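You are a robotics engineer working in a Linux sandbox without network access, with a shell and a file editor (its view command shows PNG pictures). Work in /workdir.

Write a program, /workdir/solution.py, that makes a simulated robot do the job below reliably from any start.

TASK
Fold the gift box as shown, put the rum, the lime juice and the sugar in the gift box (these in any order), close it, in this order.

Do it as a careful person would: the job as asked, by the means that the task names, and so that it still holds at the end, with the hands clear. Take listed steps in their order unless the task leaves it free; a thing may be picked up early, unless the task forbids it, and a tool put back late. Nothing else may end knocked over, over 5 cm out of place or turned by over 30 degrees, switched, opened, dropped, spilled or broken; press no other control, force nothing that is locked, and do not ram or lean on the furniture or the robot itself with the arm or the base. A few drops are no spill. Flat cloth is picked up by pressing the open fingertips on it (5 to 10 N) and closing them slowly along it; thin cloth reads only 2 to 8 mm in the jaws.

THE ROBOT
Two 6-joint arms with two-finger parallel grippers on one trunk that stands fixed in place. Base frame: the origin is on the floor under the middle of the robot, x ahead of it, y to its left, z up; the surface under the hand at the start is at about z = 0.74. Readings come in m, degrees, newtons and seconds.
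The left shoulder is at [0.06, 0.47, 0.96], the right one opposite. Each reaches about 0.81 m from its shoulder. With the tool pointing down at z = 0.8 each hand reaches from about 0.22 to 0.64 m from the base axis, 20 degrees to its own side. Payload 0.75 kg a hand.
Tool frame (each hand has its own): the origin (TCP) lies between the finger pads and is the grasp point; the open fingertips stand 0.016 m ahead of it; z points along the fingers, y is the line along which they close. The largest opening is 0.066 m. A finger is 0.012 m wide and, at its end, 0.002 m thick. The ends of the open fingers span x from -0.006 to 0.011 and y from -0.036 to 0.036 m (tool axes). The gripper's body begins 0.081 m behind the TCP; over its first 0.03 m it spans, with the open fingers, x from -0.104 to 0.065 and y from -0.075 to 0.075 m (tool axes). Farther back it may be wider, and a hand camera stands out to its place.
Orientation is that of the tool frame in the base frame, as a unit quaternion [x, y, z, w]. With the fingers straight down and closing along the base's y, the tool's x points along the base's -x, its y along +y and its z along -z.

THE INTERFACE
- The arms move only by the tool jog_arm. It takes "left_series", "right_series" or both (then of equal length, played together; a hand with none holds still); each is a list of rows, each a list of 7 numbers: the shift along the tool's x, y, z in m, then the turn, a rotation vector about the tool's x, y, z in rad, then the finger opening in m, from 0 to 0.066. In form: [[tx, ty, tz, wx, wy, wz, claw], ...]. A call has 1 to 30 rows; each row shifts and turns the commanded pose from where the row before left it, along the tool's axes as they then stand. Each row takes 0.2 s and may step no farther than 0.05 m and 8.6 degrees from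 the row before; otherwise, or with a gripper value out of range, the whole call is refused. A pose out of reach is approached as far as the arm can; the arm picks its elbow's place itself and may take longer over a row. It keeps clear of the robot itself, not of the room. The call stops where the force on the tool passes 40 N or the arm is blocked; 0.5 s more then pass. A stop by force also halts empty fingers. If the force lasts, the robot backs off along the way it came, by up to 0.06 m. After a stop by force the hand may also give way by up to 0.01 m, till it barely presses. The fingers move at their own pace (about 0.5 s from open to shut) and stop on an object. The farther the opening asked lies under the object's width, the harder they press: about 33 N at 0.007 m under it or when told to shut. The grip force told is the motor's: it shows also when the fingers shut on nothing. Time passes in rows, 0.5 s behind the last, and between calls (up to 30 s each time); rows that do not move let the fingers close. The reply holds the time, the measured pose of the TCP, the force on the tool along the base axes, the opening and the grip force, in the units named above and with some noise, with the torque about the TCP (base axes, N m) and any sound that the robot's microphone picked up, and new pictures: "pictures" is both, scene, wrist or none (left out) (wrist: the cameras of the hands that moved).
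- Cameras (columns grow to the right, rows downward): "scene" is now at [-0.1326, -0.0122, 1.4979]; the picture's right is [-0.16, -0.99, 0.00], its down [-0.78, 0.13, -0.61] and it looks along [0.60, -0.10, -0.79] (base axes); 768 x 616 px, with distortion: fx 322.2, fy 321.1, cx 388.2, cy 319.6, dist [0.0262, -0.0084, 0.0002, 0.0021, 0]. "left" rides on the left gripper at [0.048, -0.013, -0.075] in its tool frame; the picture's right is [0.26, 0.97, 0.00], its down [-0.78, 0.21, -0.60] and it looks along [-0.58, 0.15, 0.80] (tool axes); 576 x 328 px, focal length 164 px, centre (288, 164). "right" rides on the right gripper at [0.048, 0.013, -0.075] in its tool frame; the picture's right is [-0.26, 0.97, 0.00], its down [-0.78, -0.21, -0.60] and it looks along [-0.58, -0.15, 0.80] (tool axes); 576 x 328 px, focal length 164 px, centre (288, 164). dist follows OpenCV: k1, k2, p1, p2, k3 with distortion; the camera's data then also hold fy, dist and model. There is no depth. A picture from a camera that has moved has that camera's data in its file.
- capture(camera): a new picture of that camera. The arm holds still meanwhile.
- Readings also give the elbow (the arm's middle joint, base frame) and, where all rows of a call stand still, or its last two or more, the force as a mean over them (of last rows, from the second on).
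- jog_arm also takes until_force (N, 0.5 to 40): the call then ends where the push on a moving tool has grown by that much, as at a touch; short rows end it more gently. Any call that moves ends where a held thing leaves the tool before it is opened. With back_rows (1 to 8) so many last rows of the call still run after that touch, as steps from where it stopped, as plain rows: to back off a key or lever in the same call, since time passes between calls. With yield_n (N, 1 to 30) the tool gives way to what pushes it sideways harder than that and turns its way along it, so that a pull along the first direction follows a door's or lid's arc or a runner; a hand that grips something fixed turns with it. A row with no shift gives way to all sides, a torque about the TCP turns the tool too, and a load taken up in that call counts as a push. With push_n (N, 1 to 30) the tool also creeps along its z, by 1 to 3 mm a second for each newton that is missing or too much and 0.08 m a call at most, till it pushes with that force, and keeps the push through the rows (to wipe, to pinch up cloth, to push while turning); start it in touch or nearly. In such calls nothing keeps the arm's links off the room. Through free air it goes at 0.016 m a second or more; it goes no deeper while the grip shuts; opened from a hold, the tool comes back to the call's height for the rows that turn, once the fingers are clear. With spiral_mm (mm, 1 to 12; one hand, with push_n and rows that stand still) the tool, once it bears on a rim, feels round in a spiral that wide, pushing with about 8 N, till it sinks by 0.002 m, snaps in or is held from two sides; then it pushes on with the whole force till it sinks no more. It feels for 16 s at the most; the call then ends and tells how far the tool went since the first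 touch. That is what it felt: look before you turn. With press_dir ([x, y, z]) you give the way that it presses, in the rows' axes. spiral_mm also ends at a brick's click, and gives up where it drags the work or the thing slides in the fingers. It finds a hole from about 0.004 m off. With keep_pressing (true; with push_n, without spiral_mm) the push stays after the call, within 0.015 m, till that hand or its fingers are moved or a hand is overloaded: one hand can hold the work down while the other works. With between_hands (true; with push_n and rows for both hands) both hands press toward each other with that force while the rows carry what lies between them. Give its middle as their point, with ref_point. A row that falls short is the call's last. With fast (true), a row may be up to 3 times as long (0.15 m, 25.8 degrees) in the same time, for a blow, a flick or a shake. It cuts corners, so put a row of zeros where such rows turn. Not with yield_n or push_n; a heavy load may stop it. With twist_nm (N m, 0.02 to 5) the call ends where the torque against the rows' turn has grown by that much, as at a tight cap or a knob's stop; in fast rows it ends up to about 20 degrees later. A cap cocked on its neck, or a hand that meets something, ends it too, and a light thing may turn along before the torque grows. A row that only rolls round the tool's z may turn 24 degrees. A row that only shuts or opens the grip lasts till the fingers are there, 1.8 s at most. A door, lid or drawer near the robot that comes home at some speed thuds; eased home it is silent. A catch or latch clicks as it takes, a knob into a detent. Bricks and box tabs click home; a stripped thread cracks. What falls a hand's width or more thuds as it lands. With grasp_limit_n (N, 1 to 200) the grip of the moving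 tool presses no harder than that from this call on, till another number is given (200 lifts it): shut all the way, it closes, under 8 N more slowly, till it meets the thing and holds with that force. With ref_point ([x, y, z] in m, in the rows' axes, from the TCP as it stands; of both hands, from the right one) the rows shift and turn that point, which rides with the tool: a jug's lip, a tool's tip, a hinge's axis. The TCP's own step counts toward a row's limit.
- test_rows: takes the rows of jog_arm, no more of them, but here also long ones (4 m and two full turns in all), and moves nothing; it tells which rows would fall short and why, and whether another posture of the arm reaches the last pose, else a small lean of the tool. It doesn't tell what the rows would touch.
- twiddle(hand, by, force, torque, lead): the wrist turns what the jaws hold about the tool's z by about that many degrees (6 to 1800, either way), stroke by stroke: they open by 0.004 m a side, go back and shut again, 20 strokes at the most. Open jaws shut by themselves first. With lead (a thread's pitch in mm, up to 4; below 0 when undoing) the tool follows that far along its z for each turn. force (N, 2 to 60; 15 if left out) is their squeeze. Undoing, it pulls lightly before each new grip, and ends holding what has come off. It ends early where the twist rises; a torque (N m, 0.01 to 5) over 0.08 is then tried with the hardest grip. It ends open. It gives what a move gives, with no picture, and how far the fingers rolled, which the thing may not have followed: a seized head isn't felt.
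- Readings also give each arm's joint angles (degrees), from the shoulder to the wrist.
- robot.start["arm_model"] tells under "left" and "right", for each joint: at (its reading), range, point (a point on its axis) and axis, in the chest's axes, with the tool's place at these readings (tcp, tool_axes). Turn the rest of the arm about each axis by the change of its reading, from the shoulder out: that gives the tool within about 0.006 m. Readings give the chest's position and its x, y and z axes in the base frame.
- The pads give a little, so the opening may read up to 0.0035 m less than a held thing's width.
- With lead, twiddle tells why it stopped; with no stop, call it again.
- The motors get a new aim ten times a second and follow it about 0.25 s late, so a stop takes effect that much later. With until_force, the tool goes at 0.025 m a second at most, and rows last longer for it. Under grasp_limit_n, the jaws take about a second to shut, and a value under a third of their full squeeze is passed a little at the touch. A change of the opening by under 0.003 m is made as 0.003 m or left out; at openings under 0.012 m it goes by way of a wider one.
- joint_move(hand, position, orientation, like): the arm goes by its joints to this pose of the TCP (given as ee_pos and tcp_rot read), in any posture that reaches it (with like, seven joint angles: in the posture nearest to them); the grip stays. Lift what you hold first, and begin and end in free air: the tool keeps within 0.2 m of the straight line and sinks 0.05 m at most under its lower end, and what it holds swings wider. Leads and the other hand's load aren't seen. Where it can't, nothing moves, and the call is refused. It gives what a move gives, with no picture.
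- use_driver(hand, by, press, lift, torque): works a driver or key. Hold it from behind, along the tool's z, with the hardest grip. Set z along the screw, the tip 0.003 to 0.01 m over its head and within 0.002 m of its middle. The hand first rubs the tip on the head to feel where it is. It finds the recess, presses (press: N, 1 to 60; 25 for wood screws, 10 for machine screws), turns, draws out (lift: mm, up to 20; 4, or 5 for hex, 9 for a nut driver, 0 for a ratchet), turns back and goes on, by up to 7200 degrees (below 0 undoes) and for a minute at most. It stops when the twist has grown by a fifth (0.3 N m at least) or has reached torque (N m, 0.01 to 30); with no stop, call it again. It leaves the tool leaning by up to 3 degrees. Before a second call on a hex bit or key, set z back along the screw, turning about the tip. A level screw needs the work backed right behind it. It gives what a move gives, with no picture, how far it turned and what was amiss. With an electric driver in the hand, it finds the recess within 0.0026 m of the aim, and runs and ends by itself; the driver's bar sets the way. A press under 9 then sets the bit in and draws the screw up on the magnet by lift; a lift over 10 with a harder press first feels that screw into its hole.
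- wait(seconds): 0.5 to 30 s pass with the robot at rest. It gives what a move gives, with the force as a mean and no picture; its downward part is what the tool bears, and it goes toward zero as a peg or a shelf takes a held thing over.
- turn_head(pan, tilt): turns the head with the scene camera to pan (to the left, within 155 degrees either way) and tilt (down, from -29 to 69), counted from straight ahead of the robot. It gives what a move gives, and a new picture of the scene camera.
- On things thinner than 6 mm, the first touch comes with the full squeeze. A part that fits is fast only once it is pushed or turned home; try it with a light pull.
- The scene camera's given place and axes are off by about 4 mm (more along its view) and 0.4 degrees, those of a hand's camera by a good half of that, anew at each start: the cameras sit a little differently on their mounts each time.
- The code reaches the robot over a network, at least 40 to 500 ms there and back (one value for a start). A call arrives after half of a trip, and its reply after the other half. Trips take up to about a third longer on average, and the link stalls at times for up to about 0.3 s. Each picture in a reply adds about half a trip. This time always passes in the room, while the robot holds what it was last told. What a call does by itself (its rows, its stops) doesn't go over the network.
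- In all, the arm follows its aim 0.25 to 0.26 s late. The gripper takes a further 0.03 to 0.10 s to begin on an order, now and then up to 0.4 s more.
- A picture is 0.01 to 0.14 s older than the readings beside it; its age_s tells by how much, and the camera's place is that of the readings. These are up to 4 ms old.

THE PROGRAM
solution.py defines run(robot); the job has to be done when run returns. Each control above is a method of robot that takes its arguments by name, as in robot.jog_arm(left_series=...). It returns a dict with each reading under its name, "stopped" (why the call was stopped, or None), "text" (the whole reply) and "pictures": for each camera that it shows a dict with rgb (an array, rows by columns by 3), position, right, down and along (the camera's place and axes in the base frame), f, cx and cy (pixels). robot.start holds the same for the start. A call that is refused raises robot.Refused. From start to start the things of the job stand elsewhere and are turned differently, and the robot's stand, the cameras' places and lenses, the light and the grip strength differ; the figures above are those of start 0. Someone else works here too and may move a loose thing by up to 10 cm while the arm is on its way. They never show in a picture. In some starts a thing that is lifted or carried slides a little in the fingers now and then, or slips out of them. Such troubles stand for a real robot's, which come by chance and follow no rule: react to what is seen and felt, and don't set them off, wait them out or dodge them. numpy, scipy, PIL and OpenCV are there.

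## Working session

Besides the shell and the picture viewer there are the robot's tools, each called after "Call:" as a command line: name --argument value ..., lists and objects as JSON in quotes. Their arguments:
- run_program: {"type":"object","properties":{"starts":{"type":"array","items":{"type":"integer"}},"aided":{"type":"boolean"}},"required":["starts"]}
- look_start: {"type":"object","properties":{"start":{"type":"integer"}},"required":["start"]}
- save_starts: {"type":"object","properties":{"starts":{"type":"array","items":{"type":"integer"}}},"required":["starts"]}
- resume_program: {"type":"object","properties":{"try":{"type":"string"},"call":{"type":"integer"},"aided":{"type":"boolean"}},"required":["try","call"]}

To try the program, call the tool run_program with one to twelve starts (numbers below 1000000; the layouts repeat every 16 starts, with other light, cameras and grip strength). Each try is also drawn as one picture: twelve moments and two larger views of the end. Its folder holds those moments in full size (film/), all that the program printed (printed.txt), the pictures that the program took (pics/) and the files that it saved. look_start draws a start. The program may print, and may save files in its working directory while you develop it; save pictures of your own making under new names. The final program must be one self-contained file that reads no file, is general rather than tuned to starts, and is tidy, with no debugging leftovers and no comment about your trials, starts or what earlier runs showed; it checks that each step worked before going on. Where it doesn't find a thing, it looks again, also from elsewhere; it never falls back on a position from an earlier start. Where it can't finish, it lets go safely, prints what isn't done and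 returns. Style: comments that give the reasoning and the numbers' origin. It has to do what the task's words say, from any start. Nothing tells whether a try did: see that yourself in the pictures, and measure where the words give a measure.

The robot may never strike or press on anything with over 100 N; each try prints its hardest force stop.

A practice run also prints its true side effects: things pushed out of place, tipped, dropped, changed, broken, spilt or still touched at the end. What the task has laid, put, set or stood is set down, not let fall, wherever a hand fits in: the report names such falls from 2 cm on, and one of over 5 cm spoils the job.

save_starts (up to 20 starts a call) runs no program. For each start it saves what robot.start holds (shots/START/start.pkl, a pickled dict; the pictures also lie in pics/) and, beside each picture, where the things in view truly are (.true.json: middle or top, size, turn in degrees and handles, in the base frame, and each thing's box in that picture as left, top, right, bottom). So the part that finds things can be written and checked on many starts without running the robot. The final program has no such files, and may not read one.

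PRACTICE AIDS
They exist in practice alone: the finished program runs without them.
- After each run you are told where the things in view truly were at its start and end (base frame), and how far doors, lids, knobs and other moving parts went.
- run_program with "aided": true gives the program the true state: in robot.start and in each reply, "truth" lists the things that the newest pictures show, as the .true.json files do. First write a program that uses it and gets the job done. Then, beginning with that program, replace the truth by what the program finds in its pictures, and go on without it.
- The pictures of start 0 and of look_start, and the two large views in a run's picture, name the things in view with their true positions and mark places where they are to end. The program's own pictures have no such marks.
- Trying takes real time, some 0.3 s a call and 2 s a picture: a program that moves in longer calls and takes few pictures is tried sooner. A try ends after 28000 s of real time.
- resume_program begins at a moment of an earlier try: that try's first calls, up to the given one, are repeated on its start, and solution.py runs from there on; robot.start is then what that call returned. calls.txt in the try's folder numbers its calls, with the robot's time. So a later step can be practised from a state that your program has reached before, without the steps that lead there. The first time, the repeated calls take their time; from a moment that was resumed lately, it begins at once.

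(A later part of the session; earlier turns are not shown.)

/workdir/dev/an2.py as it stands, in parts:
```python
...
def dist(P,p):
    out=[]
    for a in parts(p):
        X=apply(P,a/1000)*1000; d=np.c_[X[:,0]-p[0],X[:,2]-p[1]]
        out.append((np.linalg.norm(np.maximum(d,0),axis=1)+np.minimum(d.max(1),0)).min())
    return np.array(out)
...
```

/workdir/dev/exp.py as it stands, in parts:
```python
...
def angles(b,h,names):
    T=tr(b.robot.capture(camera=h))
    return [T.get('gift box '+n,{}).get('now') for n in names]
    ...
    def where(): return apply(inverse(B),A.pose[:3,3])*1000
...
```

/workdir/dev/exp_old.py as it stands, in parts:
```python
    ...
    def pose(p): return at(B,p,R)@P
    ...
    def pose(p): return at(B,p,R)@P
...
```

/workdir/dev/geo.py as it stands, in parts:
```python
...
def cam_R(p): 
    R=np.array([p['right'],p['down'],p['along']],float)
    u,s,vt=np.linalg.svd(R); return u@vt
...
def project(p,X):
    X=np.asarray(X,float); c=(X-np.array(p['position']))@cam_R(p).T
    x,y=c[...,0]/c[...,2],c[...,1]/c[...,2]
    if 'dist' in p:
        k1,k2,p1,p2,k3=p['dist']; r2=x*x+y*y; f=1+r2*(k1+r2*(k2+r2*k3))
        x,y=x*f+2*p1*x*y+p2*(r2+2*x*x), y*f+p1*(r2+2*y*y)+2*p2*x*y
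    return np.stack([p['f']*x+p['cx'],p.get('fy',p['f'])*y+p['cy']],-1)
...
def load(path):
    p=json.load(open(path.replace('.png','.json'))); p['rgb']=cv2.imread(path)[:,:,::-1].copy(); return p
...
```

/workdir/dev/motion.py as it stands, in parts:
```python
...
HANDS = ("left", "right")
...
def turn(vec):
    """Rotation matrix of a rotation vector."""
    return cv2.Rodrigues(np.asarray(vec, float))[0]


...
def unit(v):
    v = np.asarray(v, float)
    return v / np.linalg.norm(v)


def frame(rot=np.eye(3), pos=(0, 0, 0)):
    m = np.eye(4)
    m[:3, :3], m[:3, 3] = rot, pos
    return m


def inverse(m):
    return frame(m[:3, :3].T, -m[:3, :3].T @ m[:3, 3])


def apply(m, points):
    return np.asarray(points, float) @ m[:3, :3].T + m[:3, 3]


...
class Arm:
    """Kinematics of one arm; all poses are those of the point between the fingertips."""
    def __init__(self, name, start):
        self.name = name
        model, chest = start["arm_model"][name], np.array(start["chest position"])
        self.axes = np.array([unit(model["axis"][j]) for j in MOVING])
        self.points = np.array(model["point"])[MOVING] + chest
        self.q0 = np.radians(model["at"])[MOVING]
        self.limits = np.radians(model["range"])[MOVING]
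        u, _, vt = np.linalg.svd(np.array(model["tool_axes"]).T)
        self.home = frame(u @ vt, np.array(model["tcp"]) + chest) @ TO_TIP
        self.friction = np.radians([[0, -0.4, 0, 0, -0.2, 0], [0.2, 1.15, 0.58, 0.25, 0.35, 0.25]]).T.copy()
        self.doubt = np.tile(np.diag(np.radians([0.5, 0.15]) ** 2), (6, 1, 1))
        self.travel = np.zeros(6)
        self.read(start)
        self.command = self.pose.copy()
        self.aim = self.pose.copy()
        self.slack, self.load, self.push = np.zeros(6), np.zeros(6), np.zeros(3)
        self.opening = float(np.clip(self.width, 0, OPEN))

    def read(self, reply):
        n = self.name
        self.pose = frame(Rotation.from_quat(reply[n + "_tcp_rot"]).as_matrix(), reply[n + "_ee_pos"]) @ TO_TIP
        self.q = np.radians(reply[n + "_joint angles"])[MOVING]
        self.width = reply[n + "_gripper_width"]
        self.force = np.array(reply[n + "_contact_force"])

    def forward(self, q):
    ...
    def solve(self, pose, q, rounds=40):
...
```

```bash
cd /workdir && cat > dev/vision.py <<'EOF'


BOARD = 0.003


def mirrored(outline):
    return outline + [(-u, v) for u, v in reversed(outline)]


def blank_panels():
    """name: (parent, point of the crease, axis about which it folds up, outline), in mm."""
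    panels = {
        "floor": (None, (0, 0), (1, 0), mirrored([(91.5, -96.7), (91.5, 96.7)])),
        "front wall": ("floor", (0, 96.7), (1, 0), mirrored([(91.5, 96.7), (91.5, 149.6)])),
        "wall top": ("front wall", (0, 149.6), (1, 0), mirrored([(88, 149.6), (88, 156.4)])),
        "inner wall": ("wall top", (0, 156.4), (1, 0), mirrored([(88, 156.4), (88, 208)])),
        "back wall": ("floor", (0, -96.7), (-1, 0), mirrored([(91.5, -149.6), (91.5, -96.7)])),
        "lid": ("back wall", (0, -149.6), (-1, 0), mirrored([(87.2, -332.6), (87.2, -149.6)])),
        "flap": ("lid", (0, -332.6), (-1, 0), mirrored([(73, -376.6), (87, -332.6)])),
    }
    side = [(91.5, -93.1), (144.7, -93.1), (144.7, 93.1), (91.5, 93.1)]
    ear = [(93, 93.1), (143.5, 93.1), (143.5, 135), (135, 151.5), (93, 151.5)]
    wing = [(87.2, -329), (132, -315), (132, -205), (121, -183), (105, -165), (87.2, -156)]
    for name, s in (("far", 1), ("near", -1)):
        panels[name + " side"] = ("floor", (s * 91.5, 0), (0, -s), [(s * u, v) for u, v in side])
        panels[name + " front ear"] = (name + " side", (0, 93.1), (1, 0), [(s * u, v) for u, v in ear])
        panels[name + " back ear"] = (name + " side", (0, -93.1), (-1, 0), [(s * u, -v) for u, v in ear])
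        panels[name + " wing"] = ("lid", (s * 87.2, 0), (0, -s), [(s * u, v) for u, v in wing])
    return panels


class Panel:
    """A convex piece of board, in the coordinates of the flat blank."""

    def __init__(self, parent, crease, axis, outline):
        self.parent = parent
        self.crease = np.array([crease[0] / 1000, crease[1] / 1000, BOARD / 2])
        self.axis = np.array([*axis, 0.0])
        corners = np.c_[np.array(outline) / 1000, np.zeros(len(outline))]
        self.corners = np.vstack([corners, corners + [0, 0, BOARD]])
        normals, offsets, rim = [[0, 0, 1], [0, 0, -1]], [BOARD, 0], []
        for a, b in zip(corners, np.roll(corners, -1, 0)):
            out = unit(np.cross(b - a, [0, 0, 1]))
            out *= np.sign(out @ (a - corners.mean(0)))
            normals.append(out)
            offsets.append(out @ a)
            n = max(1, round(np.linalg.norm(b - a) / 0.005))
            for s in (np.arange(n) + 0.5) / n:
                rim += [[a + s * (b - a) + [0, 0, z], unit(b - a), out, [0, 0, up]] for z, up in ((0, -1), (BOARD, 1))]
        self.normals, self.offsets = np.array(normals, float), np.array(offsets)
        self.rim = np.array(rim, float)

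    def hit(self, origin, rays):
        """Distance along each ray to the panel; inf where it misses."""
        rate = rays @ self.normals.T
        at = (self.offsets - self.normals @ origin) / np.where(np.abs(rate) < 1e-9, 1e-9, rate)
        enter, leave = np.where(rate < 0, at, 0).max(1), np.where(rate >= 0, at, np.inf).min(1)
        return np.where(enter < leave, enter, np.inf)


PANELS = {name: Panel(*spec) for name, spec in blank_panels().items()}


def folded(pose, angles):
    """Pose of each panel, for the floor's pose and the creases' angles (degrees)."""
    poses = {"floor": pose}
    for name, panel in PANELS.items():
        if panel.parent:
            rot = turn(panel.axis * np.radians(angles.get(name, 0.0)))
            poses[name] = poses[panel.parent] @ frame(rot, panel.crease - rot @ panel.crease)
    return poses


class View:
    """A picture with its camera."""

    def __init__(self, picture):
        u, _, vt = np.linalg.svd(np.array([picture["right"], picture["down"], picture["along"]], float).T)
        self.pose = frame(u @ vt, picture["position"])
        self.focal = np.array([picture["f"], picture.get("fy") or picture["f"]], float)
        self.centre = np.array([picture["cx"], picture["cy"]], float) - 0.5
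        self.dist = np.array(picture["dist"] if picture.get("dist") is not None else np.zeros(5), float)
        self.rgb = cv2.GaussianBlur(np.asarray(picture["rgb"], np.float32), (0, 0), 0.7)
        self.size = np.array(self.rgb.shape[1::-1])

    def pixels(self, points):
        """Pixels of points given in the camera's axes."""
        x, y = points[..., 0] / points[..., 2], points[..., 1] / points[..., 2]
        k1, k2, p1, p2, k3 = self.dist
        r2 = np.minimum(x * x + y * y, 3.0)
        grow = 1 + r2 * (k1 + r2 * (k2 + r2 * k3))
        bent = [x * grow + 2 * p1 * x * y + p2 * (r2 + 2 * x * x), y * grow + p1 * (r2 + 2 * y * y) + 2 * p2 * x * y]
        return np.stack(bent, -1) * self.focal + self.centre

    def rays(self, pixels):
        rays = np.c_[(pixels - self.centre) / self.focal, np.ones(len(pixels))]
        for _ in range(5 if self.dist.any() else 0):
            rays[:, :2] += (pixels - self.pixels(rays)) / self.focal
        return rays

    def colours(self, pixels):
        grid = pixels.reshape(len(pixels), -1, 2).astype(np.float32)
        return cv2.remap(self.rgb, grid[..., 0], grid[..., 1], cv2.INTER_LINEAR).reshape(*pixels.shape[:-1], 3)

    def inside(self, pixels, margin=1):
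        return ((pixels >= margin) & (pixels <= self.size - 1 - margin)).all(-1)


def depth(poses, rays):
    """Distance to the board along rays from the origin, for panel poses in the camera's axes."""
    return np.min([PANELS[n].hit(inverse(m)[:3, 3], rays @ m[:3, :3]) for n, m in poses.items()], 0)


def silhouette(view, poses):
    """Points of the board's outline against its background: panel names, flat places, pixels, outward normals."""
    names, places, pixels, normals = [], [], [], []
    for name, m in poses.items():
        rim = PANELS[name].rim
        point, along, out, up = apply(m, rim[:, 0]), *(rim[:, i] @ m[:3, :3].T for i in (1, 2, 3))
        # An edge is a contour where just one of its two faces looks at the camera.
        keep = ((point * out).sum(1) * (point * up).sum(1) < 0) & (point[:, 2] > 0.03)
        point, away = point[keep], np.cross(point, along)[keep]
        away *= np.sign((away * (out + up)[keep]).sum(1))[:, None]
        names += [name] * len(point)
        places.append(rim[keep, 0])
        pixels.append(view.pixels(point))
        normals.append(away[:, :2] / np.linalg.norm(away[:, :2], axis=1, keepdims=True))
    names, places, pixels, normals = np.array(names), np.vstack(places), np.vstack(pixels), np.vstack(normals)
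    keep = view.inside(pixels, 4)
    for off in (1.0, 4.0):
        keep[keep] = np.isinf(depth(poses, view.rays(pixels[keep] + off * normals[keep])))
    return names[keep], places[keep], pixels[keep], normals[keep]


def find_edges(view, pixels, normals, reach):
    """How far out along each normal the board's brown gives way to the table; nan where it doesn't."""
    offs = np.arange(-reach - 3, reach + 4.0)
    path = pixels[:, None] + offs[None, :, None] * normals[:, None]
    rgb = view.colours(path)
    light, brown = rgb.sum(2) + 1, rgb[..., 0] - rgb[..., 2]
    n = 2 * reach + 1
    before, after = (lambda a: (a[:, :n] + a[:, 1:n + 1]) / 2), (lambda a: (a[:, 5:n + 5] + a[:, 6:]) / 2)
    tint = brown / light
    seen = view.inside(path)
    good = seen[:, :n] & seen[:, 6:] & (before(tint) > 0.09) & (before(tint) - after(tint) > 0.05)
    good &= after(light) > 0.42 * before(light)
    slope = np.where(good, brown[:, 2:n + 2] - brown[:, 4:n + 4], 0)
    best = (slope / (1 + (offs[3:-3] / reach) ** 2)).argmax(1)
    rows = np.arange(len(best))
    around = np.stack([brown[rows, best + 2 + k] - brown[rows, best + 4 + k] for k in (-2, -1, 0, 1, 2)], 1).clip(0) ** 2
    fine = around @ np.arange(-2, 3) / (around.sum(1) + 1e-6)
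    return np.where(slope[rows, best] > 4, offs[best + 3] + fine, np.nan)


def fit(view, model, spread, reaches):
    """Fits model(x) -> panel poses in the camera's axes to the outline seen; x has zero mean and this spread.

    Returns x, its covariance and how many outline points agree, of how many that were looked for."""
    x, spread = np.zeros(len(spread)), np.array(spread, float)
    info, agree, total = np.diag(spread ** -2.0), 0, 0
    for reach in reaches:
        names, places, pixels, normals = silhouette(view, model(x))
        total = len(names)
        if total < 8:
            return x, np.diag(spread ** 2), 0, total
        offs = find_edges(view, pixels, normals, reach)
        ok = np.isfinite(offs)
        names, places, normals, goal = names[ok], places[ok], normals[ok], (pixels + offs[:, None] * normals)[ok]
        groups = {n: names == n for n in set(names)}

        def misses(x):
            poses, points = model(x), np.zeros((len(places), 3))
            for n, rows in groups.items():
                points[rows] = apply(poses[n], places[rows])
            return ((view.pixels(points) - goal) * normals).sum(1)

        miss = misses(x)
        jac = np.stack([(misses(x + d) - miss) / d.sum() for d in np.diag(spread * 1e-3)], 1)
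        step = np.zeros(len(x))
        for scale in np.array([1, 0.5, 0.3, 0.2, 0.2]) * max(reach, 4):
            weight = 0.3 / (1 + ((miss + jac @ step) / scale) ** 2) ** 2 / max(1.0, scale / 2) ** 2
            info = jac.T @ (jac * weight[:, None]) + np.diag(spread ** -2.0)
            step = -np.linalg.solve(info, jac.T @ (weight * miss) + x / spread ** 2)
        x = x + step
        agree = int((np.abs(miss + jac @ step) < 1.2).sum())
    return x, np.linalg.inv(info), agree, total


def nudged(pose, x):
    """The pose shifted by x[:3] and turned about its own origin by x[3:6], in outer axes."""
    return frame(turn(x[3:6]) @ pose[:3, :3], pose[:3, 3] + x[:3])
EOF
cat > dev/an3.py <<'EOF'
import pickle,sys,time
exec(open('/workdir/dev/motion.py').read()); exec(open('/workdir/dev/vision.py').read())
np.set_printoptions(precision=1,suppress=True,linewidth=200)
def draw(view,poses,scale=1):
    im=view.rgb.clip(0,255).astype(np.uint8).copy(); im=cv2.resize(im,None,fx=scale,fy=scale,interpolation=cv2.INTER_CUBIC)
    n,pl,px,nr=silhouette(view,poses); o=find_edges(view,px,nr,3)
    for p,k in zip(px,o): cv2.circle(im,tuple(((p+.5)*scale).astype(int)),1,(0,0,255) if abs(k)<1.2 else (255,0,0),-1)
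    return im
def fitshot(s):
    v=View(s['pic']); mount=inverse(s['pose'])@v.pose
    model=lambda x: folded(inverse(nudged(s['pose'],x)@mount)@s['B'],{})
    x,cov,a,t=fit(v,model,[.008]*3+[.07]*3,[30,30,20,12,6,3,3])
    return v,model,x,cov,a,t,mount
if __name__=='__main__':
  ims=[]
  for r in ('036_start0','036_start5'):
    for s in pickle.load(open(f'/workdir/runs/{r}/survey.pkl','rb')):
        t0=time.time(); v,model,x,cov,a,t,mount=fitshot(s)
        print(s['h'][0],np.degrees(s['q']).round().astype(int),'d',x[:3]*1000,'r',np.degrees(x[3:]),'tool',np.degrees(x[3:]@s['pose'][:3,:3]),a,t,'sd %.1f %.2f'%(np.sqrt(np.diag(cov))[:3].max()*1000,np.degrees(np.sqrt(np.diag(cov))[3:].max())))
        ims.append(draw(v,model(x))[::-1,::-1])
  print(time.time()-t0)
  ims=ims[:22:2]+ims[23:24]
  cv2.imwrite('/tmp/a.png',np.vstack([np.hstack(ims[i:i+3]) for i in range(0,12,3)])[:,:,::-1])
EOF
python3 dev/an3.py
```

```text
l [48 20 95  0 65 48] d [-7.   8.4  1.5] r [-6.1  0.3  5.8] tool [ 6.   0.3 -5.8] 30 143 sd 7.2 2.24
l [ 45  20 112   0  49  45] d [-0.2  1.8 -0.7] r [0.4 0.1 0.3] tool [-0.4  0.1 -0.3] 35 98 sd 6.7 2.06
l [ 45  20 112   0  49 -45] d [ 0.1  1.8 -2.2] r [-0.1 -0.1  0.3] tool [-0.1 -0.1 -0.3] 244 326 sd 1.2 0.28
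l [ 35  27 104  27  40 -75] d [-0.4  1.8 -0.5] r [ 0.1 -0.4  0.4] tool [-0.5  0.1 -0.2] 226 324 sd 0.9 0.28
l [ 35  33  90   0  57 -24] d [ 1.5  2.1 -1.1] r [-0.3  1.1  0.2] tool [ 1.1  0.4 -0.2] 125 259 sd 3.1 0.35
l [ 42  23 110  42  33 -81] d [ 1.2  0.7 -0.3] r [ 0.2 -0.1  0.4] tool [-0.3  0.2 -0.3] 222 294 sd 0.9 0.25
l [ 50  36  94  46  30 -77] d [-0.3  0.2 -0.8] r [ 0.1 -0.3  0.4] tool [-0.5  0.1 -0.2] 162 238 sd 4.8 0.48
l [50 32 81 16 80 16] d [-0.9 -0.   0.1] r [0.4 0.2 0.3] tool [-0.1  0.3 -0.4] 179 341 sd 1.4 0.40
l [ 52  23 107 -26  30  70] d [ 1.4 -0.7 -3.9] r [-0.2 -0.3  0.1] tool [ 0.1 -0.3 -0.1] 119 132 sd 4.1 1.49
l [ 33  17 104   0  59  93] d [0. 0. 0.] r [0. 0. 0.] tool [0. 0. 0.] 0 0 sd 8.0 4.01Traceback (most recent call last):
  File "/workdir/dev/an3.py", line 20, in <module>
    ims.append(draw(v,model(x))[::-1,::-1])
               ~~~~^^^^^^^^^^^^
  File "/workdir/dev/an3.py", line 6, in draw
    n,pl,px,nr=silhouette(view,poses); o=find_edges(view,px,nr,3)
                                         ~~~~~~~~~~^^^^^^^^^^^^^^
  File "<string>", line 139, in find_edges
  File "<string>", line 102, in colours
ValueError: cannot reshape array of size 0 into shape (0,newaxis,2)
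```

View /tmp/a.png

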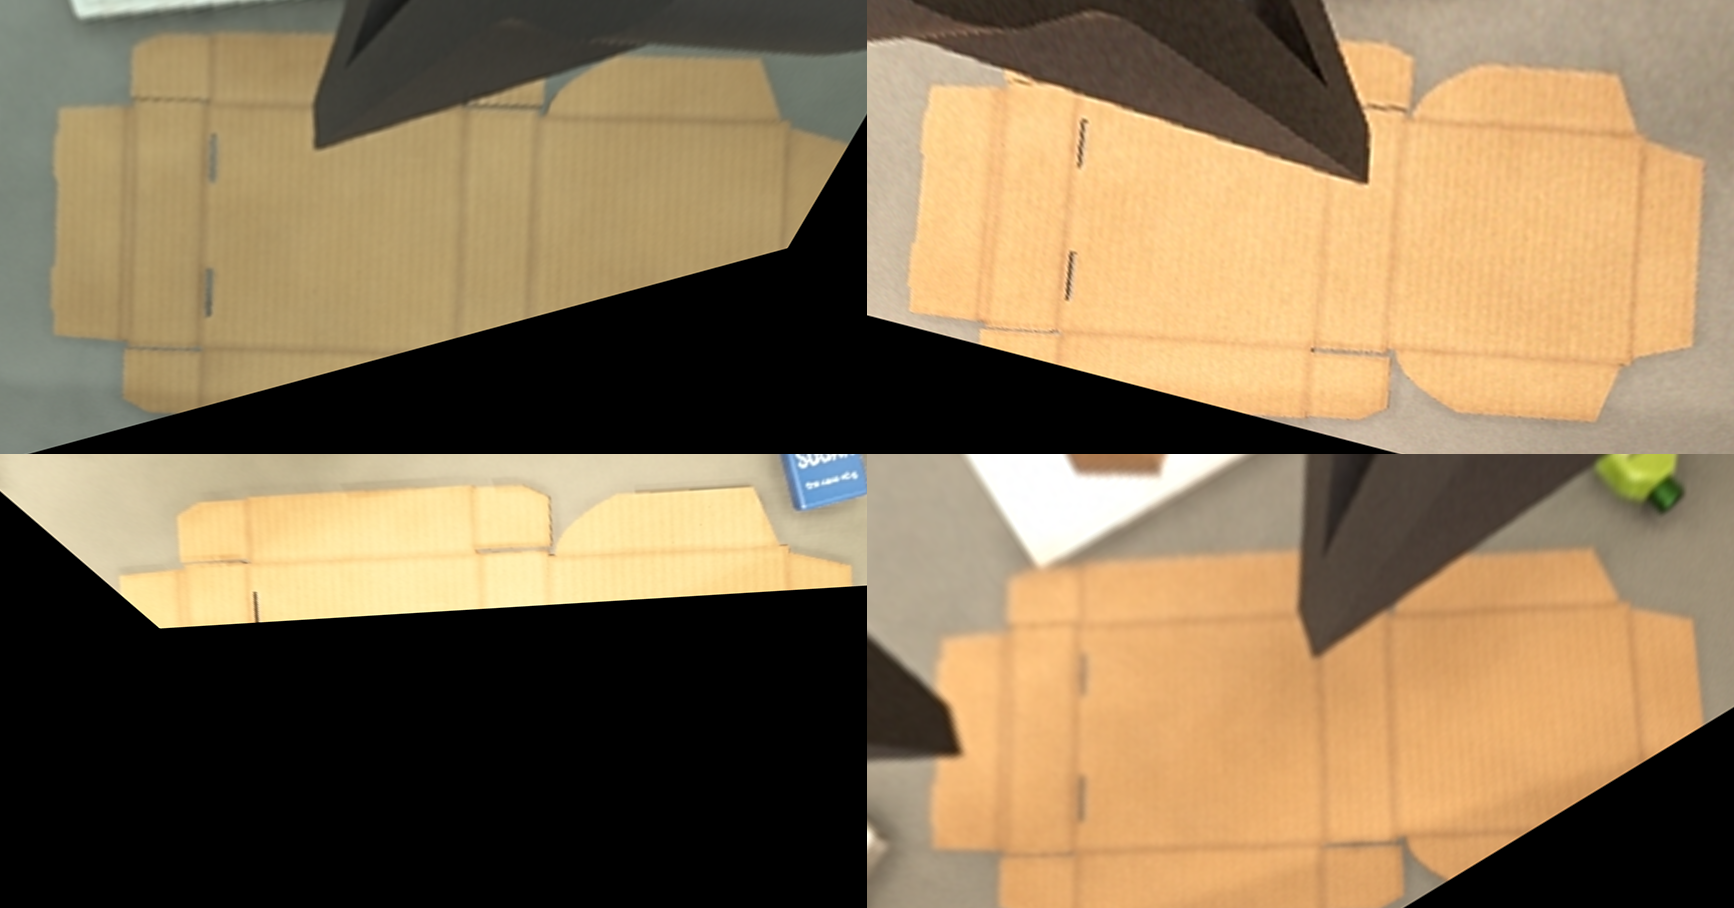

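```bash
cd /workdir && sed -i 's/n,pl,px,nr=silhouette(view,poses); o=find_edges(view,px,nr,3)/n,pl,px,nr=silhouette(view,poses); o=find_edges(view,px,nr,3) if len(px) else []/' dev/an3.py && python3 dev/an3.py | tail -35
```

```text
l [ 45  19 112  -1  48  46] d [-0.2  1.8 -0.5] r [0.5 0.  0.3] tool [-0.5  0.  -0.3] 36 97 sd 6.7 2.08
r [ 34  12 104   0  65  35] d [-2.5  1.6  1.9] r [ 0.6 -1.1 -0.5] tool [-0.6 -1.1  0.5] 122 224 sd 2.8 0.82
r [ 37  15 116  -1  49  38] d [1.  4.3 5.9] r [-0.2  0.3 -1.1] tool [0.2 0.3 1.1] 87 210 sd 1.4 0.48
r [ 37  16 116  -1  49 -53] d [-2.6 -1.8  4.5] r [ 0.1 -0.  -0.5] tool [ 0.  -0.1  0.5] 124 276 sd 0.9 0.30
r [ 24  26 101  -1  54 -67] d [-2.  -2.2  4.3] r [ 0.1 -0.  -0.3] tool [ 0.  -0.1  0.3] 121 283 sd 2.1 0.63
r [ 27  30  98  25  45 -80] d [-3.3 -0.6  4.5] r [-0.1 -0.2 -0.5] tool [0.3 0.1 0.4] 148 219 sd 1.6 0.42
r [ 44  25 107  41  33 -77] d [-0.9 -2.9  4.6] r [0.2 0.4 0. ] tool [-0.4 -0.2  0.2] 118 154 sd 2.9 0.52
r [ 50  36  95  46  30 -77] d [-0.5 -3.6  4.8] r [0.4 0.6 0.3] tool [-0.7 -0.4  0.1] 97 120 sd 3.7 1.04
r [46 26 92 15 77 11] d [-2.   3.1  2.8] r [ 0.3 -0.5 -0.3] tool [-0.1 -0.7  0.1] 180 354 sd 1.0 0.27
r [ 49  19 112 -26  28  68] d [-1.2  2.1  3.6] r [ 0.9 -0.3 -0.1] tool [-0.7 -0.3  0.4] 112 161 sd 2.5 0.71
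r [ 43  28  86   0  66 114] d [ 2.6 -0.   4.2] r [ 0.5 -0.3 -0.4] tool [-0.5  0.4  0.4] 129 217 sd 3.1 0.79
r [ 37  15 115   0  49  38] d [0.7 4.3 6. ] r [-0.2  0.3 -1.1] tool [0.2 0.3 1.1] 83 212 sd 2.0 0.53
l [48 20 94  0 65 48] d [-1.3  5.1  4. ] r [ 2.2  1.9 -0.9] tool [-2.2  1.9  0.9] 101 131 sd 3.6 1.20
l [ 45  19 112   0  48  45] d [-3.7 14.2  1.2] r [-4.7  1.3 -0.6] tool [4.7 1.3 0.6] 35 118 sd 2.5 1.35
l [ 45  19 112   0  49 -45] d [2.5 9.5 3.6] r [ 2.4  2.3 -1.2] tool [2.3 2.4 1.2] 177 334 sd 1.0 0.34
l [ 35  26 104  26  40 -74] d [ 1.4  3.2 -2.2] r [ 1.3  2.6 -2. ] tool [3.1 1.3 1. ] 167 274 sd 1.3 0.38
l [ 35  33  89   0  58 -25] d [-0.9  8.8 -1.5] r [-1.3  0.8 -3.9] tool [ 1.3 -0.7  3.9] 57 169 sd 5.7 2.05
l [ 42  23 110  43  33 -82] d [-0.5  2.6 -1.6] r [ 1.   1.8 -2.3] tool [2.7 1.  1.1] 158 250 sd 1.9 0.46
l [ 50  36  94  46  30 -77] d [ 1.9  0.3 -6.8] r [ 0.5  0.6 -2.8] tool [2.1 0.5 2. ] 124 203 sd 3.9 0.78
l [49 32 81 15 80 16] d [1.6 4.5 5.6] r [ 2.2  2.2 -1.1] tool [-1.1  3.1  0.3] 137 304 sd 2.1 0.63
l [ 52  23 107 -27  31  70] d [-0.8  5.6  1.3] r [3.4 1.1 0.1] tool [-3.1  1.3  1.2] 89 97 sd 3.7 1.33
l [ 33  17 103   0  60  93] d [-2.5  2.1  2.5] r [ 2.1  2.  -1.1] tool [-2.7 -0.8  1.1] 37 52 sd 6.1 2.52
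l [ 45  19 112   0  49  45] d [-3.8 14.3  1.3] r [-4.7  1.4 -0.6] tool [4.7 1.4 0.6] 34 118 sd 2.5 1.38
r [ 34  11 104   0  64  34] d [-2.2  1.9  1.2] r [ 2.9  0.9 -2.9] tool [-2.9  0.9  2.9] 57 132 sd 6.5 2.29
r [ 37  15 115   0  49  37] d [-1.2  3.5 -2.4] r [ 2.2 -0.6 -1.7] tool [-2.2 -0.6  1.7] 4 116 sd 7.4 3.13
r [ 37  16 116   0  49 -53] d [ 8.7 -8.4 -2.8] r [-1.6  9.9 -3.7] tool [-9.9  1.6  3.6] 35 297 sd 5.6 0.89
r [ 24  26 100   0  54 -67] d [  3.6  16.3 -13.2] r [-5.   3.8  2.5] tool [-3.9  5.  -2.5] 81 265 sd 4.8 0.54
r [ 27  30  98  26  46 -80] d [ 7.4 18.4 -5. ] r [-6.3  1.7  0.7] tool [-1.9  6.3 -0. ] 86 212 sd 4.6 0.54
r [ 44  25 107  40  33 -76] d [ 6.2 -3.9  5.2] r [ 1.9  0.2 -4.4] tool [ 2.  -1.9  3.9] 140 184 sd 4.0 0.49
r [ 50  35  95  47  30 -77] d [ 7.2 -5.2  4.7] r [ 1.9  0.5 -4.3] tool [ 2.  -1.9  3.8] 118 158 sd 3.5 0.47
r [46 26 92 15 76 11] d [0.3 4.3 1.3] r [ 2.6  1.  -2.7] tool [-3.4 -0.8  1.6] 78 271 sd 2.7 0.89
r [ 49  20 112 -26  28  69] d [-5.6  2.3  2.8] r [ 2.8  0.9 -3. ] tool [-1.3  0.3  4. ] 100 111 sd 3.3 2.19
r [ 43  28  86   0  66 114] d [0.  3.8 1.6] r [-0.2  1.8 -5.1] tool [1.7 0.4 5.1] 19 180 sd 6.4 1.30
r [ 37  16 115   0  49  38] d [0.2 3.6 1.5] r [ 2.7 -0.7 -2.6] tool [-2.7 -0.6  2.6] 17 116 sd 5.5 2.74
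0.05265021324157715
```

View /tmp/a.png

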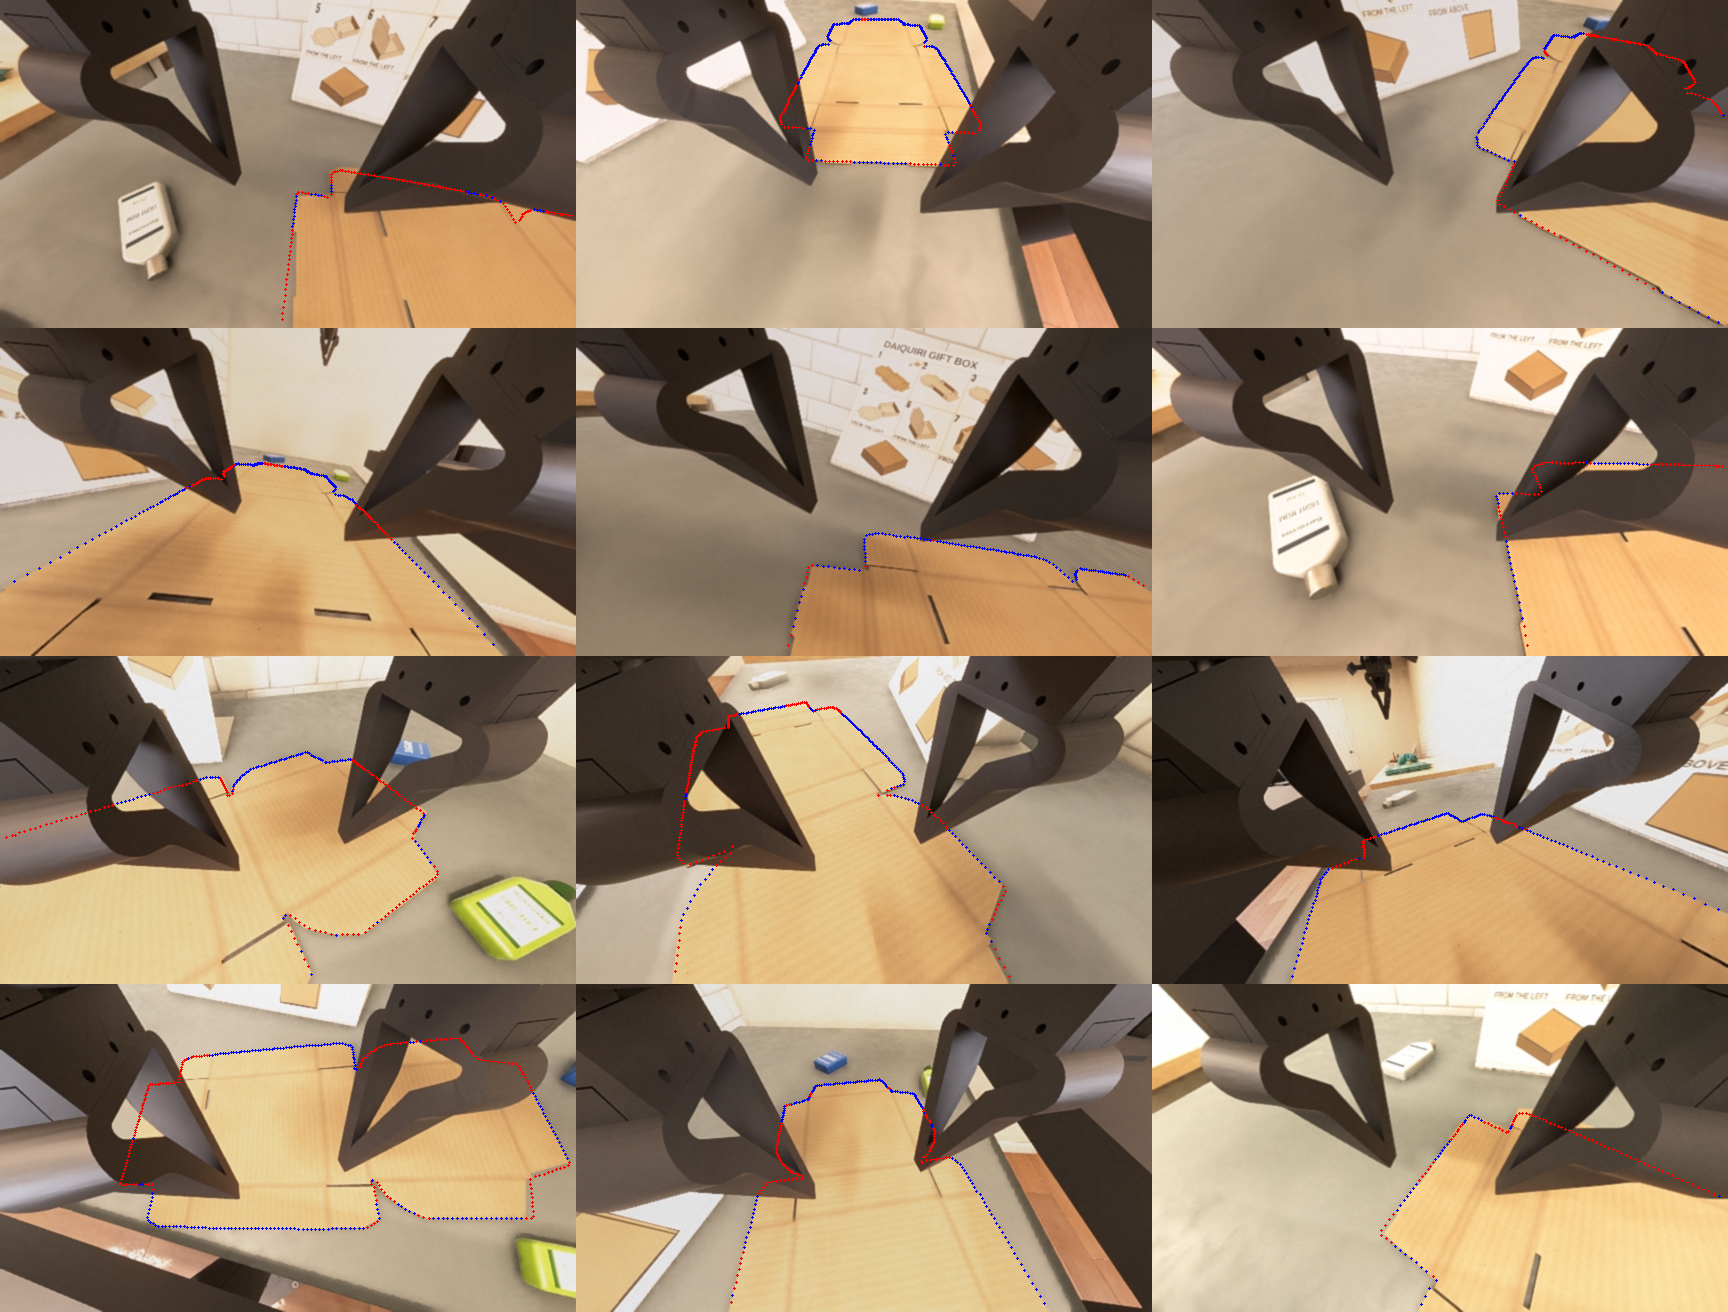

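```bash
cd /workdir && cat > dev/an4.py <<'EOF'
exec(open('/workdir/dev/an3.py').read().split("if __name__")[0])
v_,u_=np.meshgrid(np.arange(-390,225,0.36),np.arange(160,-0.1,-0.36)); acc=np.zeros(u_.shape); ws=np.zeros(u_.shape)+1e-9
for r in ('036_start0','036_start5'):
    for s in pickle.load(open(f'/workdir/runs/{r}/survey.pkl','rb')):
        v,model,x,cov,a,t,mount=fitshot(s)
        if a<110 or np.sqrt(np.diag(cov))[:3].max()>0.003 : continue
        M=model(x)['floor']
        for sg in (1,-1):
            X=apply(M,np.stack([sg*u_,v_,0*u_+2.5],-1)/1000); px=v.pixels(X); ok=v.inside(px,2)&(X[...,2]>0.02)
            c=v.colours(np.where(ok[...,None],px,0)); light=c.sum(2); tint=(c[...,0]-c[...,2])/(light+1)
            cosv=np.abs((X@M[:3,2]))/np.linalg.norm(X,axis=2)
            w=ok*(cv2.erode((light>280).astype(np.uint8),np.ones((15,15)))>0)*(cosv/X[...,2].clip(.02))**4
            acc+=w*(tint>0.13); ws+=w
im=(acc/ws*200+30).astype(np.uint8); im=cv2.cvtColor(im,cv2.COLOR_GRAY2BGR)
P=lambda u,v:(int(round((v+390)/.36)),int(round((160-u)/.36)))
for v in range(-380,221,20): cv2.line(im,P(160,v),P(155,v),(0,255,255)); cv2.putText(im,str(v),P(150,v),0,.4,(0,255,255))
for u in range(0,160,10): cv2.line(im,P(u,-390),P(u,-386),(0,255,255)); cv2.putText(im,str(u),P(u,-385),0,.4,(0,255,255))
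for n,(a,b,c,o) in blank_panels().items(): cv2.polylines(im,[np.array([P(*p) for p in o])],True,(0,0,255))
cv2.imwrite('/tmp/a.png',im)
EOF
python3 dev/an4.py
```

```text
(no output)
```

View /tmp/a.png

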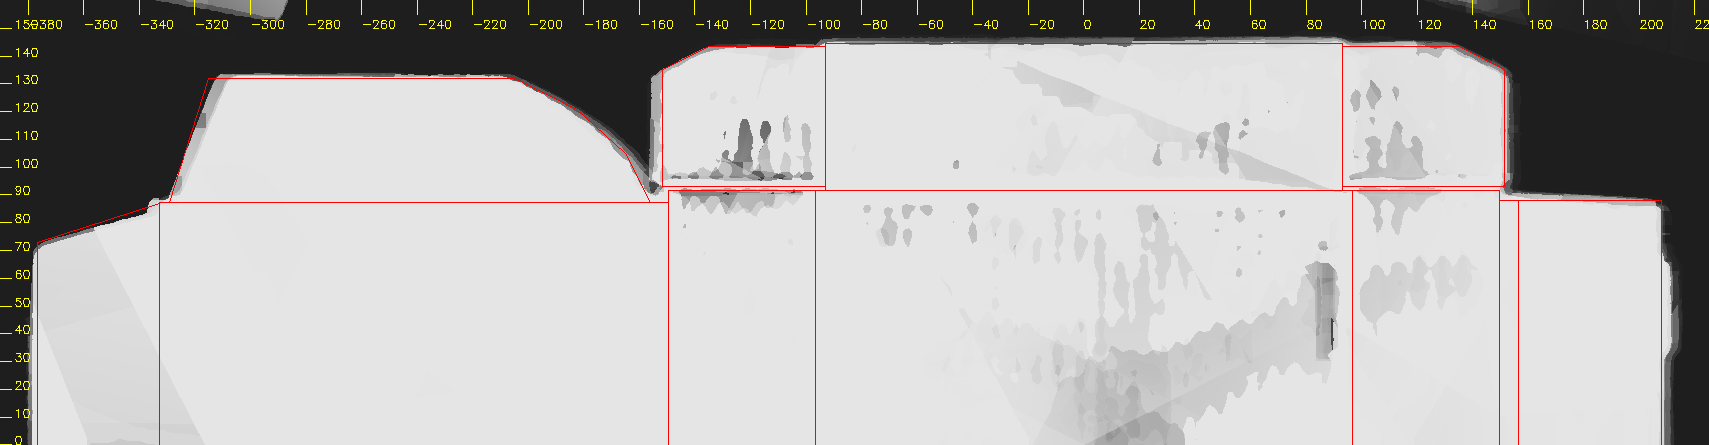

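```bash
cd /workdir && python3 - <<'EOF'
s=open('dev/vision.py').read()
s=s.replace("mirrored([(88, 149.6), (88, 156.4)])","mirrored([(89.5, 149.6), (89.3, 156.4)])").replace("mirrored([(88, 156.4), (88, 208)])","mirrored([(89.3, 156.4), (87, 208.4)])")
s=s.replace("mirrored([(73, -376.6), (87, -332.6)])","mirrored([(71.5, -376.6), (85.5, -332.6)])")
s=s.replace("wing = [(87.2, -329), (132, -315), (132, -205), (121, -183), (105, -165), (87.2, -156)]","wing = [(87.2, -330), (132.4, -312), (132.4, -207), (122, -186), (107, -167), (87.2, -154)]\n    tab = [(32, 208.4), (65, 208.4), (62, 211.5), (35, 211.5)]")
s=s.replace("""        panels[name + " wing"] =""","""        panels[name + " tab"] = ("inner wall", (0, 208.4), (1, 0), [(s * u, v) for u, v in tab])
        panels[name + " wing"] =""")
open('dev/vision.py','w').write(s)
EOF
cat > dev/an5.py <<'EOF'
exec(open('/workdir/dev/an3.py').read().split("if __name__")[0])
sys.path.insert(0,'/workdir/dev'); import geo
np.set_printoptions(precision=2)
for r,st in (('036_start0',0),('036_start5',5)):
  for h in HANDS:
    A=Arm(h,geo.start(st)); shots=[s for s in pickle.load(open(f'/workdir/runs/{r}/survey.pkl','rb')) if s['h']==h]
    # state: 6 joint offsets, 2 sag, 6 mount, box x y z yaw
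    sd=np.r_[[np.radians(2.5)]*6,[np.radians(1)]*2,[.002]*3,[np.radians(.25)]*3,.001,.001,.001,.008]; mean=np.zeros(len(sd)); P=np.diag(sd**2)
    def cam(s,v,p):
        now,jac,pts=A.forward(s['q']); dq=p[:6].copy(); dq[1]+=p[6]*(np.hypot(*(now[:2,3]-pts[0,:2]))-.5)/.2; dq[2]+=p[7]*(np.hypot(*(now[:2,3]-pts[2,:2]))-.3)/.2
        true=A.forward(s['q']+dq)[0]@inverse(now)@s['pose']
        return true@nudged(inverse(s['pose'])@v.pose,p[8:14]),true
    order=[7,2,5,8,3,6,4,0,9,1,10]
    for rep in range(2):
      P=np.diag(sd**2)*(1 if rep==0 else 1); 
      start=mean.copy()
      for k in order:
        s=shots[k]; v=View(s['pic']); Lc=np.linalg.cholesky(P); n=len(sd)
        def model(x):
            p=mean+Lc@x[:n]; c,true=cam(s,v,p); c=nudged(true,x[n:])@inverse(true)@c
            return folded(inverse(c)@nudged(s['B'],np.r_[p[14:17],0,0,p[17]]),{})
        x,cov,a,t=fit(v,model,np.r_[np.ones(n),[.0007]*3,[.004]*3],[30,30,20,12,6,3,3] if k==7 and rep==0 else [12,6,3,3])
        if rep: print('  ',np.degrees(s['q']).round().astype(int),a,t,'step %.1f'%np.linalg.norm(x[:n]),'own',x[n:n+3]*1000,np.degrees(x[n+3:]),'tip',(cam(s,v,mean)[1][:3,3]-s['pose'][:3,3])*1000)
        mean=mean+Lc@x[:n]; P=Lc@cov[:n,:n]@Lc.T
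    print(r,h,'joints',np.degrees(mean[:8]),'+-',np.degrees(np.sqrt(np.diag(P)))[:8],'mount',mean[8:11]*1000,np.degrees(mean[11:14]),'box',mean[14:]*1000)
EOF
python3 dev/an5.py
```

```text
   [50 32 81 16 80 16] 171 342 step 0.3 own [ 0.   -0.01  0.  ] [ 0.01 -0.    0.  ] tip [0.06 0.93 0.15]
   [ 45  20 112   0  49 -45] 256 327 step 0.8 own [ 0.03  0.11 -0.08] [-0.06 -0.01 -0.  ] tip [-0.61 -0.57  0.44]
   [ 42  23 110  42  33 -81] 226 296 step 0.6 own [ 0.08 -0.01  0.14] [ 0.11  0.04 -0.02] tip [0.51 0.03 0.63]
   [ 52  23 107 -26  30  70] 122 134 step 0.9 own [-0.07  0.12 -0.1 ] [ 0.01  0.03 -0.  ] tip [-0.18 -1.04  1.54]
   [ 35  27 104  27  40 -75] 238 323 step 0.8 own [-0.08  0.36 -0.12] [ 0.04 -0.02 -0.05] tip [-0.03  0.69  0.78]
   [ 50  36  94  46  30 -77] 166 240 step 0.6 own [-0.19 -0.03 -0.09] [-0.02  0.06 -0.04] tip [1.44 0.56 1.49]
   [ 35  33  90   0  57 -24] 145 253 step 0.5 own [ 0.1   0.34 -0.09] [-0.03 -0.08 -0.  ] tip [0.06 0.72 0.39]
   [48 20 95  0 65 48] 54 134 step 0.1 own [-0.    0.01  0.02] [ 0.   -0.01 -0.02] tip [0.42 0.57 0.5 ]
   [ 33  17 104   0  59  93] 0 0 step 0.0 own [0. 0. 0.] [0. 0. 0.] tip [0.16 0.66 0.39]
   [ 45  20 112   0  49  45] 42 99 step 0.6 own [ 0.08  0.36 -0.02] [ 0.04 -0.04  0.01] tip [0.19 0.7  0.31]
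   [ 45  19 112  -1  48  46] 44 98 step 0.3 own [0.09 0.28 0.  ] [ 0.03 -0.04  0.01] tip [-0.18  0.92  0.29]
036_start0 left joints [-0.12 -0.19  0.2   0.1  -0.14  0.12  0.05 -0.23] +- [0.13 0.26 0.3  0.16 0.17 0.32 0.21 0.29] mount [0.71 0.15 1.46] [-0.13  0.12 -0.  ] box [ 0.35 -0.65 -0.05  0.86]
   [46 26 92 15 77 11] 177 356 step 0.2 own [-0.  0. -0.] [ 0. -0. -0.] tip [ 0.06 -0.98  2.94]
   [ 37  16 116  -1  49 -53] 140 291 step 1.1 own [-0.01 -0.13  0.28] [-0.06  0.01 -0.05] tip [-0.2   0.83  1.95]
   [ 44  25 107  41  33 -77] 131 167 step 1.0 own [-0.08  0.    0.14] [0.04 0.06 0.03] tip [ 1.44 -2.18  0.87]
   [ 49  19 112 -26  28  68] 114 163 step 0.7 own [-0.05  0.01 -0.32] [ 0.04  0.05 -0.02] tip [ 0.67 -0.74  3.51]
   [ 24  26 101  -1  54 -67] 146 296 step 0.7 own [ 0.19 -0.28  0.1 ] [-0.05 -0.03  0.03] tip [ 0.11 -1.    3.04]
   [ 50  36  95  46  30 -77] 108 134 step 0.7 own [-0.18 -0.01  0.15] [0.08 0.06 0.02] tip [ 2.14 -1.19  3.61]
   [ 27  30  98  25  45 -80] 154 232 step 0.2 own [ 0.08 -0.02 -0.05] [-0.07 -0.02 -0.02] tip [ 1.32 -1.1   3.76]
   [ 34  12 104   0  65  35] 133 225 step 0.5 own [-0.01 -0.15  0.2 ] [-0.09 -0.04 -0.06] tip [ 0.35 -1.03  2.65]
   [ 43  28  86   0  66 114] 137 216 step 0.8 own [-0.33 -0.03 -0.  ] [ 0.03  0.14 -0.03] tip [ 0.98 -0.78  3.54]
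   [ 37  15 116  -1  49  38] 95 213 step 0.5 own [-0.08 -0.23  0.22] [-0.13  0.01 -0.01] tip [ 0.58 -0.43  2.61]
   [ 37  15 115   0  49  38] 89 214 step 0.4 own [-0.05 -0.24  0.24] [-0.12  0.01 -0.  ] tip [ 0.46 -0.51  2.49]
036_start0 right joints [-0.12 -0.51  0.25  0.03 -0.18  0.42  0.07 -0.11] +- [0.14 0.27 0.3  0.13 0.18 0.3  0.17 0.28] mount [ 0.32  2.06 -1.53] [-0.3   0.04 -0.02] box [ 0.81  1.23  0.05 -3.99]
   [49 32 81 15 80 16] 136 309 step 0.4 own [ 0.01 -0.02  0.01] [ 0.01  0.01 -0.  ] tip [0.43 7.77 1.42]
   [ 45  19 112   0  49 -45] 177 336 step 0.9 own [0.01 0.12 0.06] [-0.01  0.06 -0.04] tip [0.91 5.37 0.83]
   [ 42  23 110  43  33 -82] 163 253 step 0.9 own [ 0.02 -0.29 -0.22] [ 0.12 -0.03 -0.  ] tip [-1.85  1.85 -1.06]
   [ 52  23 107 -27  31  70] 86 96 step 0.8 own [-0.16  0.03 -0.14] [ 0.01  0.06 -0.02] tip [ 6.3   8.91 -1.69]
   [ 35  26 104  26  40 -74] 178 278 step 0.8 own [0.46 0.07 0.32] [ 0.02 -0.03  0.04] tip [-2.03  4.33 -1.76]
   [ 50  36  94  46  30 -77] 124 208 step 0.7 own [ 0.3  -0.03  0.07] [ 0.03 -0.04  0.08] tip [-2.05  1.97 -3.34]
   [ 35  33  89   0  58 -25] 64 162 step 0.9 own [ 0.4  -0.28  0.27] [-0.05 -0.06  0.02] tip [-0.56  8.51 -0.95]
   [48 20 94  0 65 48] 100 130 step 0.3 own [-0.04  0.1   0.26] [ 0.02  0.   -0.01] tip [ 1.04  8.06 -0.02]
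   [ 33  17 103   0  60  93] 50 54 step 0.2 own [-0.01  0.11  0.08] [ 0.02  0.01 -0.02] tip [-1.08  7.55  0.09]
   [ 45  19 112   0  48  45] 63 112 step 0.6 own [-0.12  0.24  0.25] [ 0.03 -0.02  0.  ] tip [ 0.28  7.14 -0.25]
   [ 45  19 112   0  49  45] 64 110 step 0.3 own [-0.07  0.16  0.14] [ 0.03 -0.   -0.01] tip [-0.06  7.3  -0.18]
036_start5 left joints [-0.49  0.65 -0.93 -0.62  2.65 -1.36  0.17 -0.21] +- [0.15 0.3  0.34 0.14 0.22 0.32 0.2  0.28] mount [ 3.35  1.96 -1.86] [ 0.32  0.16 -0.03] box [-0.62  1.13 -0.73 -0.78]
   [46 26 92 15 76 11] 82 271 step 0.1 own [0. 0. 0.] [-0.  0.  0.] tip [0.66 8.06 2.9 ]
   [ 37  16 116   0  49 -53] 69 282 step 0.8 own [-0.06  0.03  0.04] [ 0.04  0.01 -0.09] tip [0.89 6.34 1.1 ]
   [ 44  25 107  40  33 -76] 155 198 step 0.6 own [-0.01 -0.02  0.06] [ 0.01  0.03 -0.07] tip [6.61 0.91 4.71]
   [ 49  20 112 -26  28  69] 102 110 step 0.8 own [-0.04 -0.18  0.17] [ 0.08 -0.03 -0.08] tip [-1.92  1.62  1.46]
   [ 24  26 100   0  54 -67] 107 271 step 1.9 own [ 0.38 -0.55 -0.35] [-0.1  -0.12  0.04] tip [1.05 5.87 2.48]
   [ 50  35  95  47  30 -77] 132 171 step 1.5 own [-0.44  0.13 -0.3 ] [ 0.04  0.13 -0.04] tip [ 9.6 -0.8 10. ]
   [ 27  30  98  26  46 -80] 133 224 step 0.7 own [ 0.5  -0.07 -0.23] [-0.06 -0.08 -0.13] tip [6.36 2.23 6.23]
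   [ 34  11 104   0  64  34] 58 131 step 0.3 own [ 0.08 -0.16 -0.02] [-0.05 -0.02  0.03] tip [0.13 6.67 1.22]
   [ 43  28  86   0  66 114] 15 184 step 0.2 own [-0.01  0.1  -0.03] [ 0.04 -0.01 -0.04] tip [0.01 6.4  2.92]
   [ 37  15 115   0  49  37] 4 117 step 0.2 own [ 0.02  0.09 -0.06] [ 0.03 -0.02 -0.01] tip [1.13 5.83 1.63]
   [ 37  16 115   0  49  38] 13 116 step 0.2 own [ 0.08 -0.05  0.05] [ 0.01 -0.02 -0.04] tip [1.2  5.8  1.71]
036_start5 right joints [-0.63 -0.83  0.8   2.91 -1.95  0.75 -0.3   0.45] +- [0.15 0.34 0.38 0.17 0.2  0.31 0.22 0.33] mount [ 3.22 -1.52  1.11] [-0.09 -0.11  0.04] box [ 1.18  2.41  0.68 -0.41]
```

```bash
cd /workdir && python3 - <<'EOF'
import sys; sys.path.insert(0,'dev')
from geo import *
ims=[]; S=0.003
y,x=np.meshgrid(np.arange(0.66,-0.66,-S),np.arange(0.86,0.05,-S))
X=np.stack([x,y,0*x+0.74],-1)
for i in range(16):
    out=None
    for h in ('scene','left','right'):
        p=load(f'shots/{i}/pics/000_{h}.png'); uv=project(p,X).astype(np.float32)
        front=((X-np.array(p['position']))@cam_R(p)[2])>0.02
        im=cv2.remap(p['rgb'],uv[...,0],uv[...,1],cv2.INTER_LINEAR)*front[...,None]
        if out is None: out=im
        else:
            m=(out.sum(2)<230)&(im.sum(2)>out.sum(2)); out[m]=im[m]
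    out=np.ascontiguousarray(out)
    P=lambda x,y:(int((0.66-y)/S),int((0.86-x)/S))
    for xx in (0.175,0.25,0.55): cv2.line(out,P(xx,.66),P(xx,-.66),(255,0,0))
    cv2.rectangle(out,P(.545,.29),P(.255,-.297),(0,255,255))
    cv2.putText(out,str(i),(4,18),0,.7,(255,0,0),2); ims.append(out)
cv2.imwrite('/tmp/a.png',np.vstack([np.hstack(ims[i:i+4]) for i in range(0,16,4)])[:,:,::-1])
s=start(0); print(s['arm_model']['left']['range'])
EOF
```

```text
[[-175.0, 175.0], [-104.0, 70.0], [0.0, 0.0], [2.0, 178.0], [-175.0, 175.0], [-105.0, 126.0], [-175.0, 175.0]]
```

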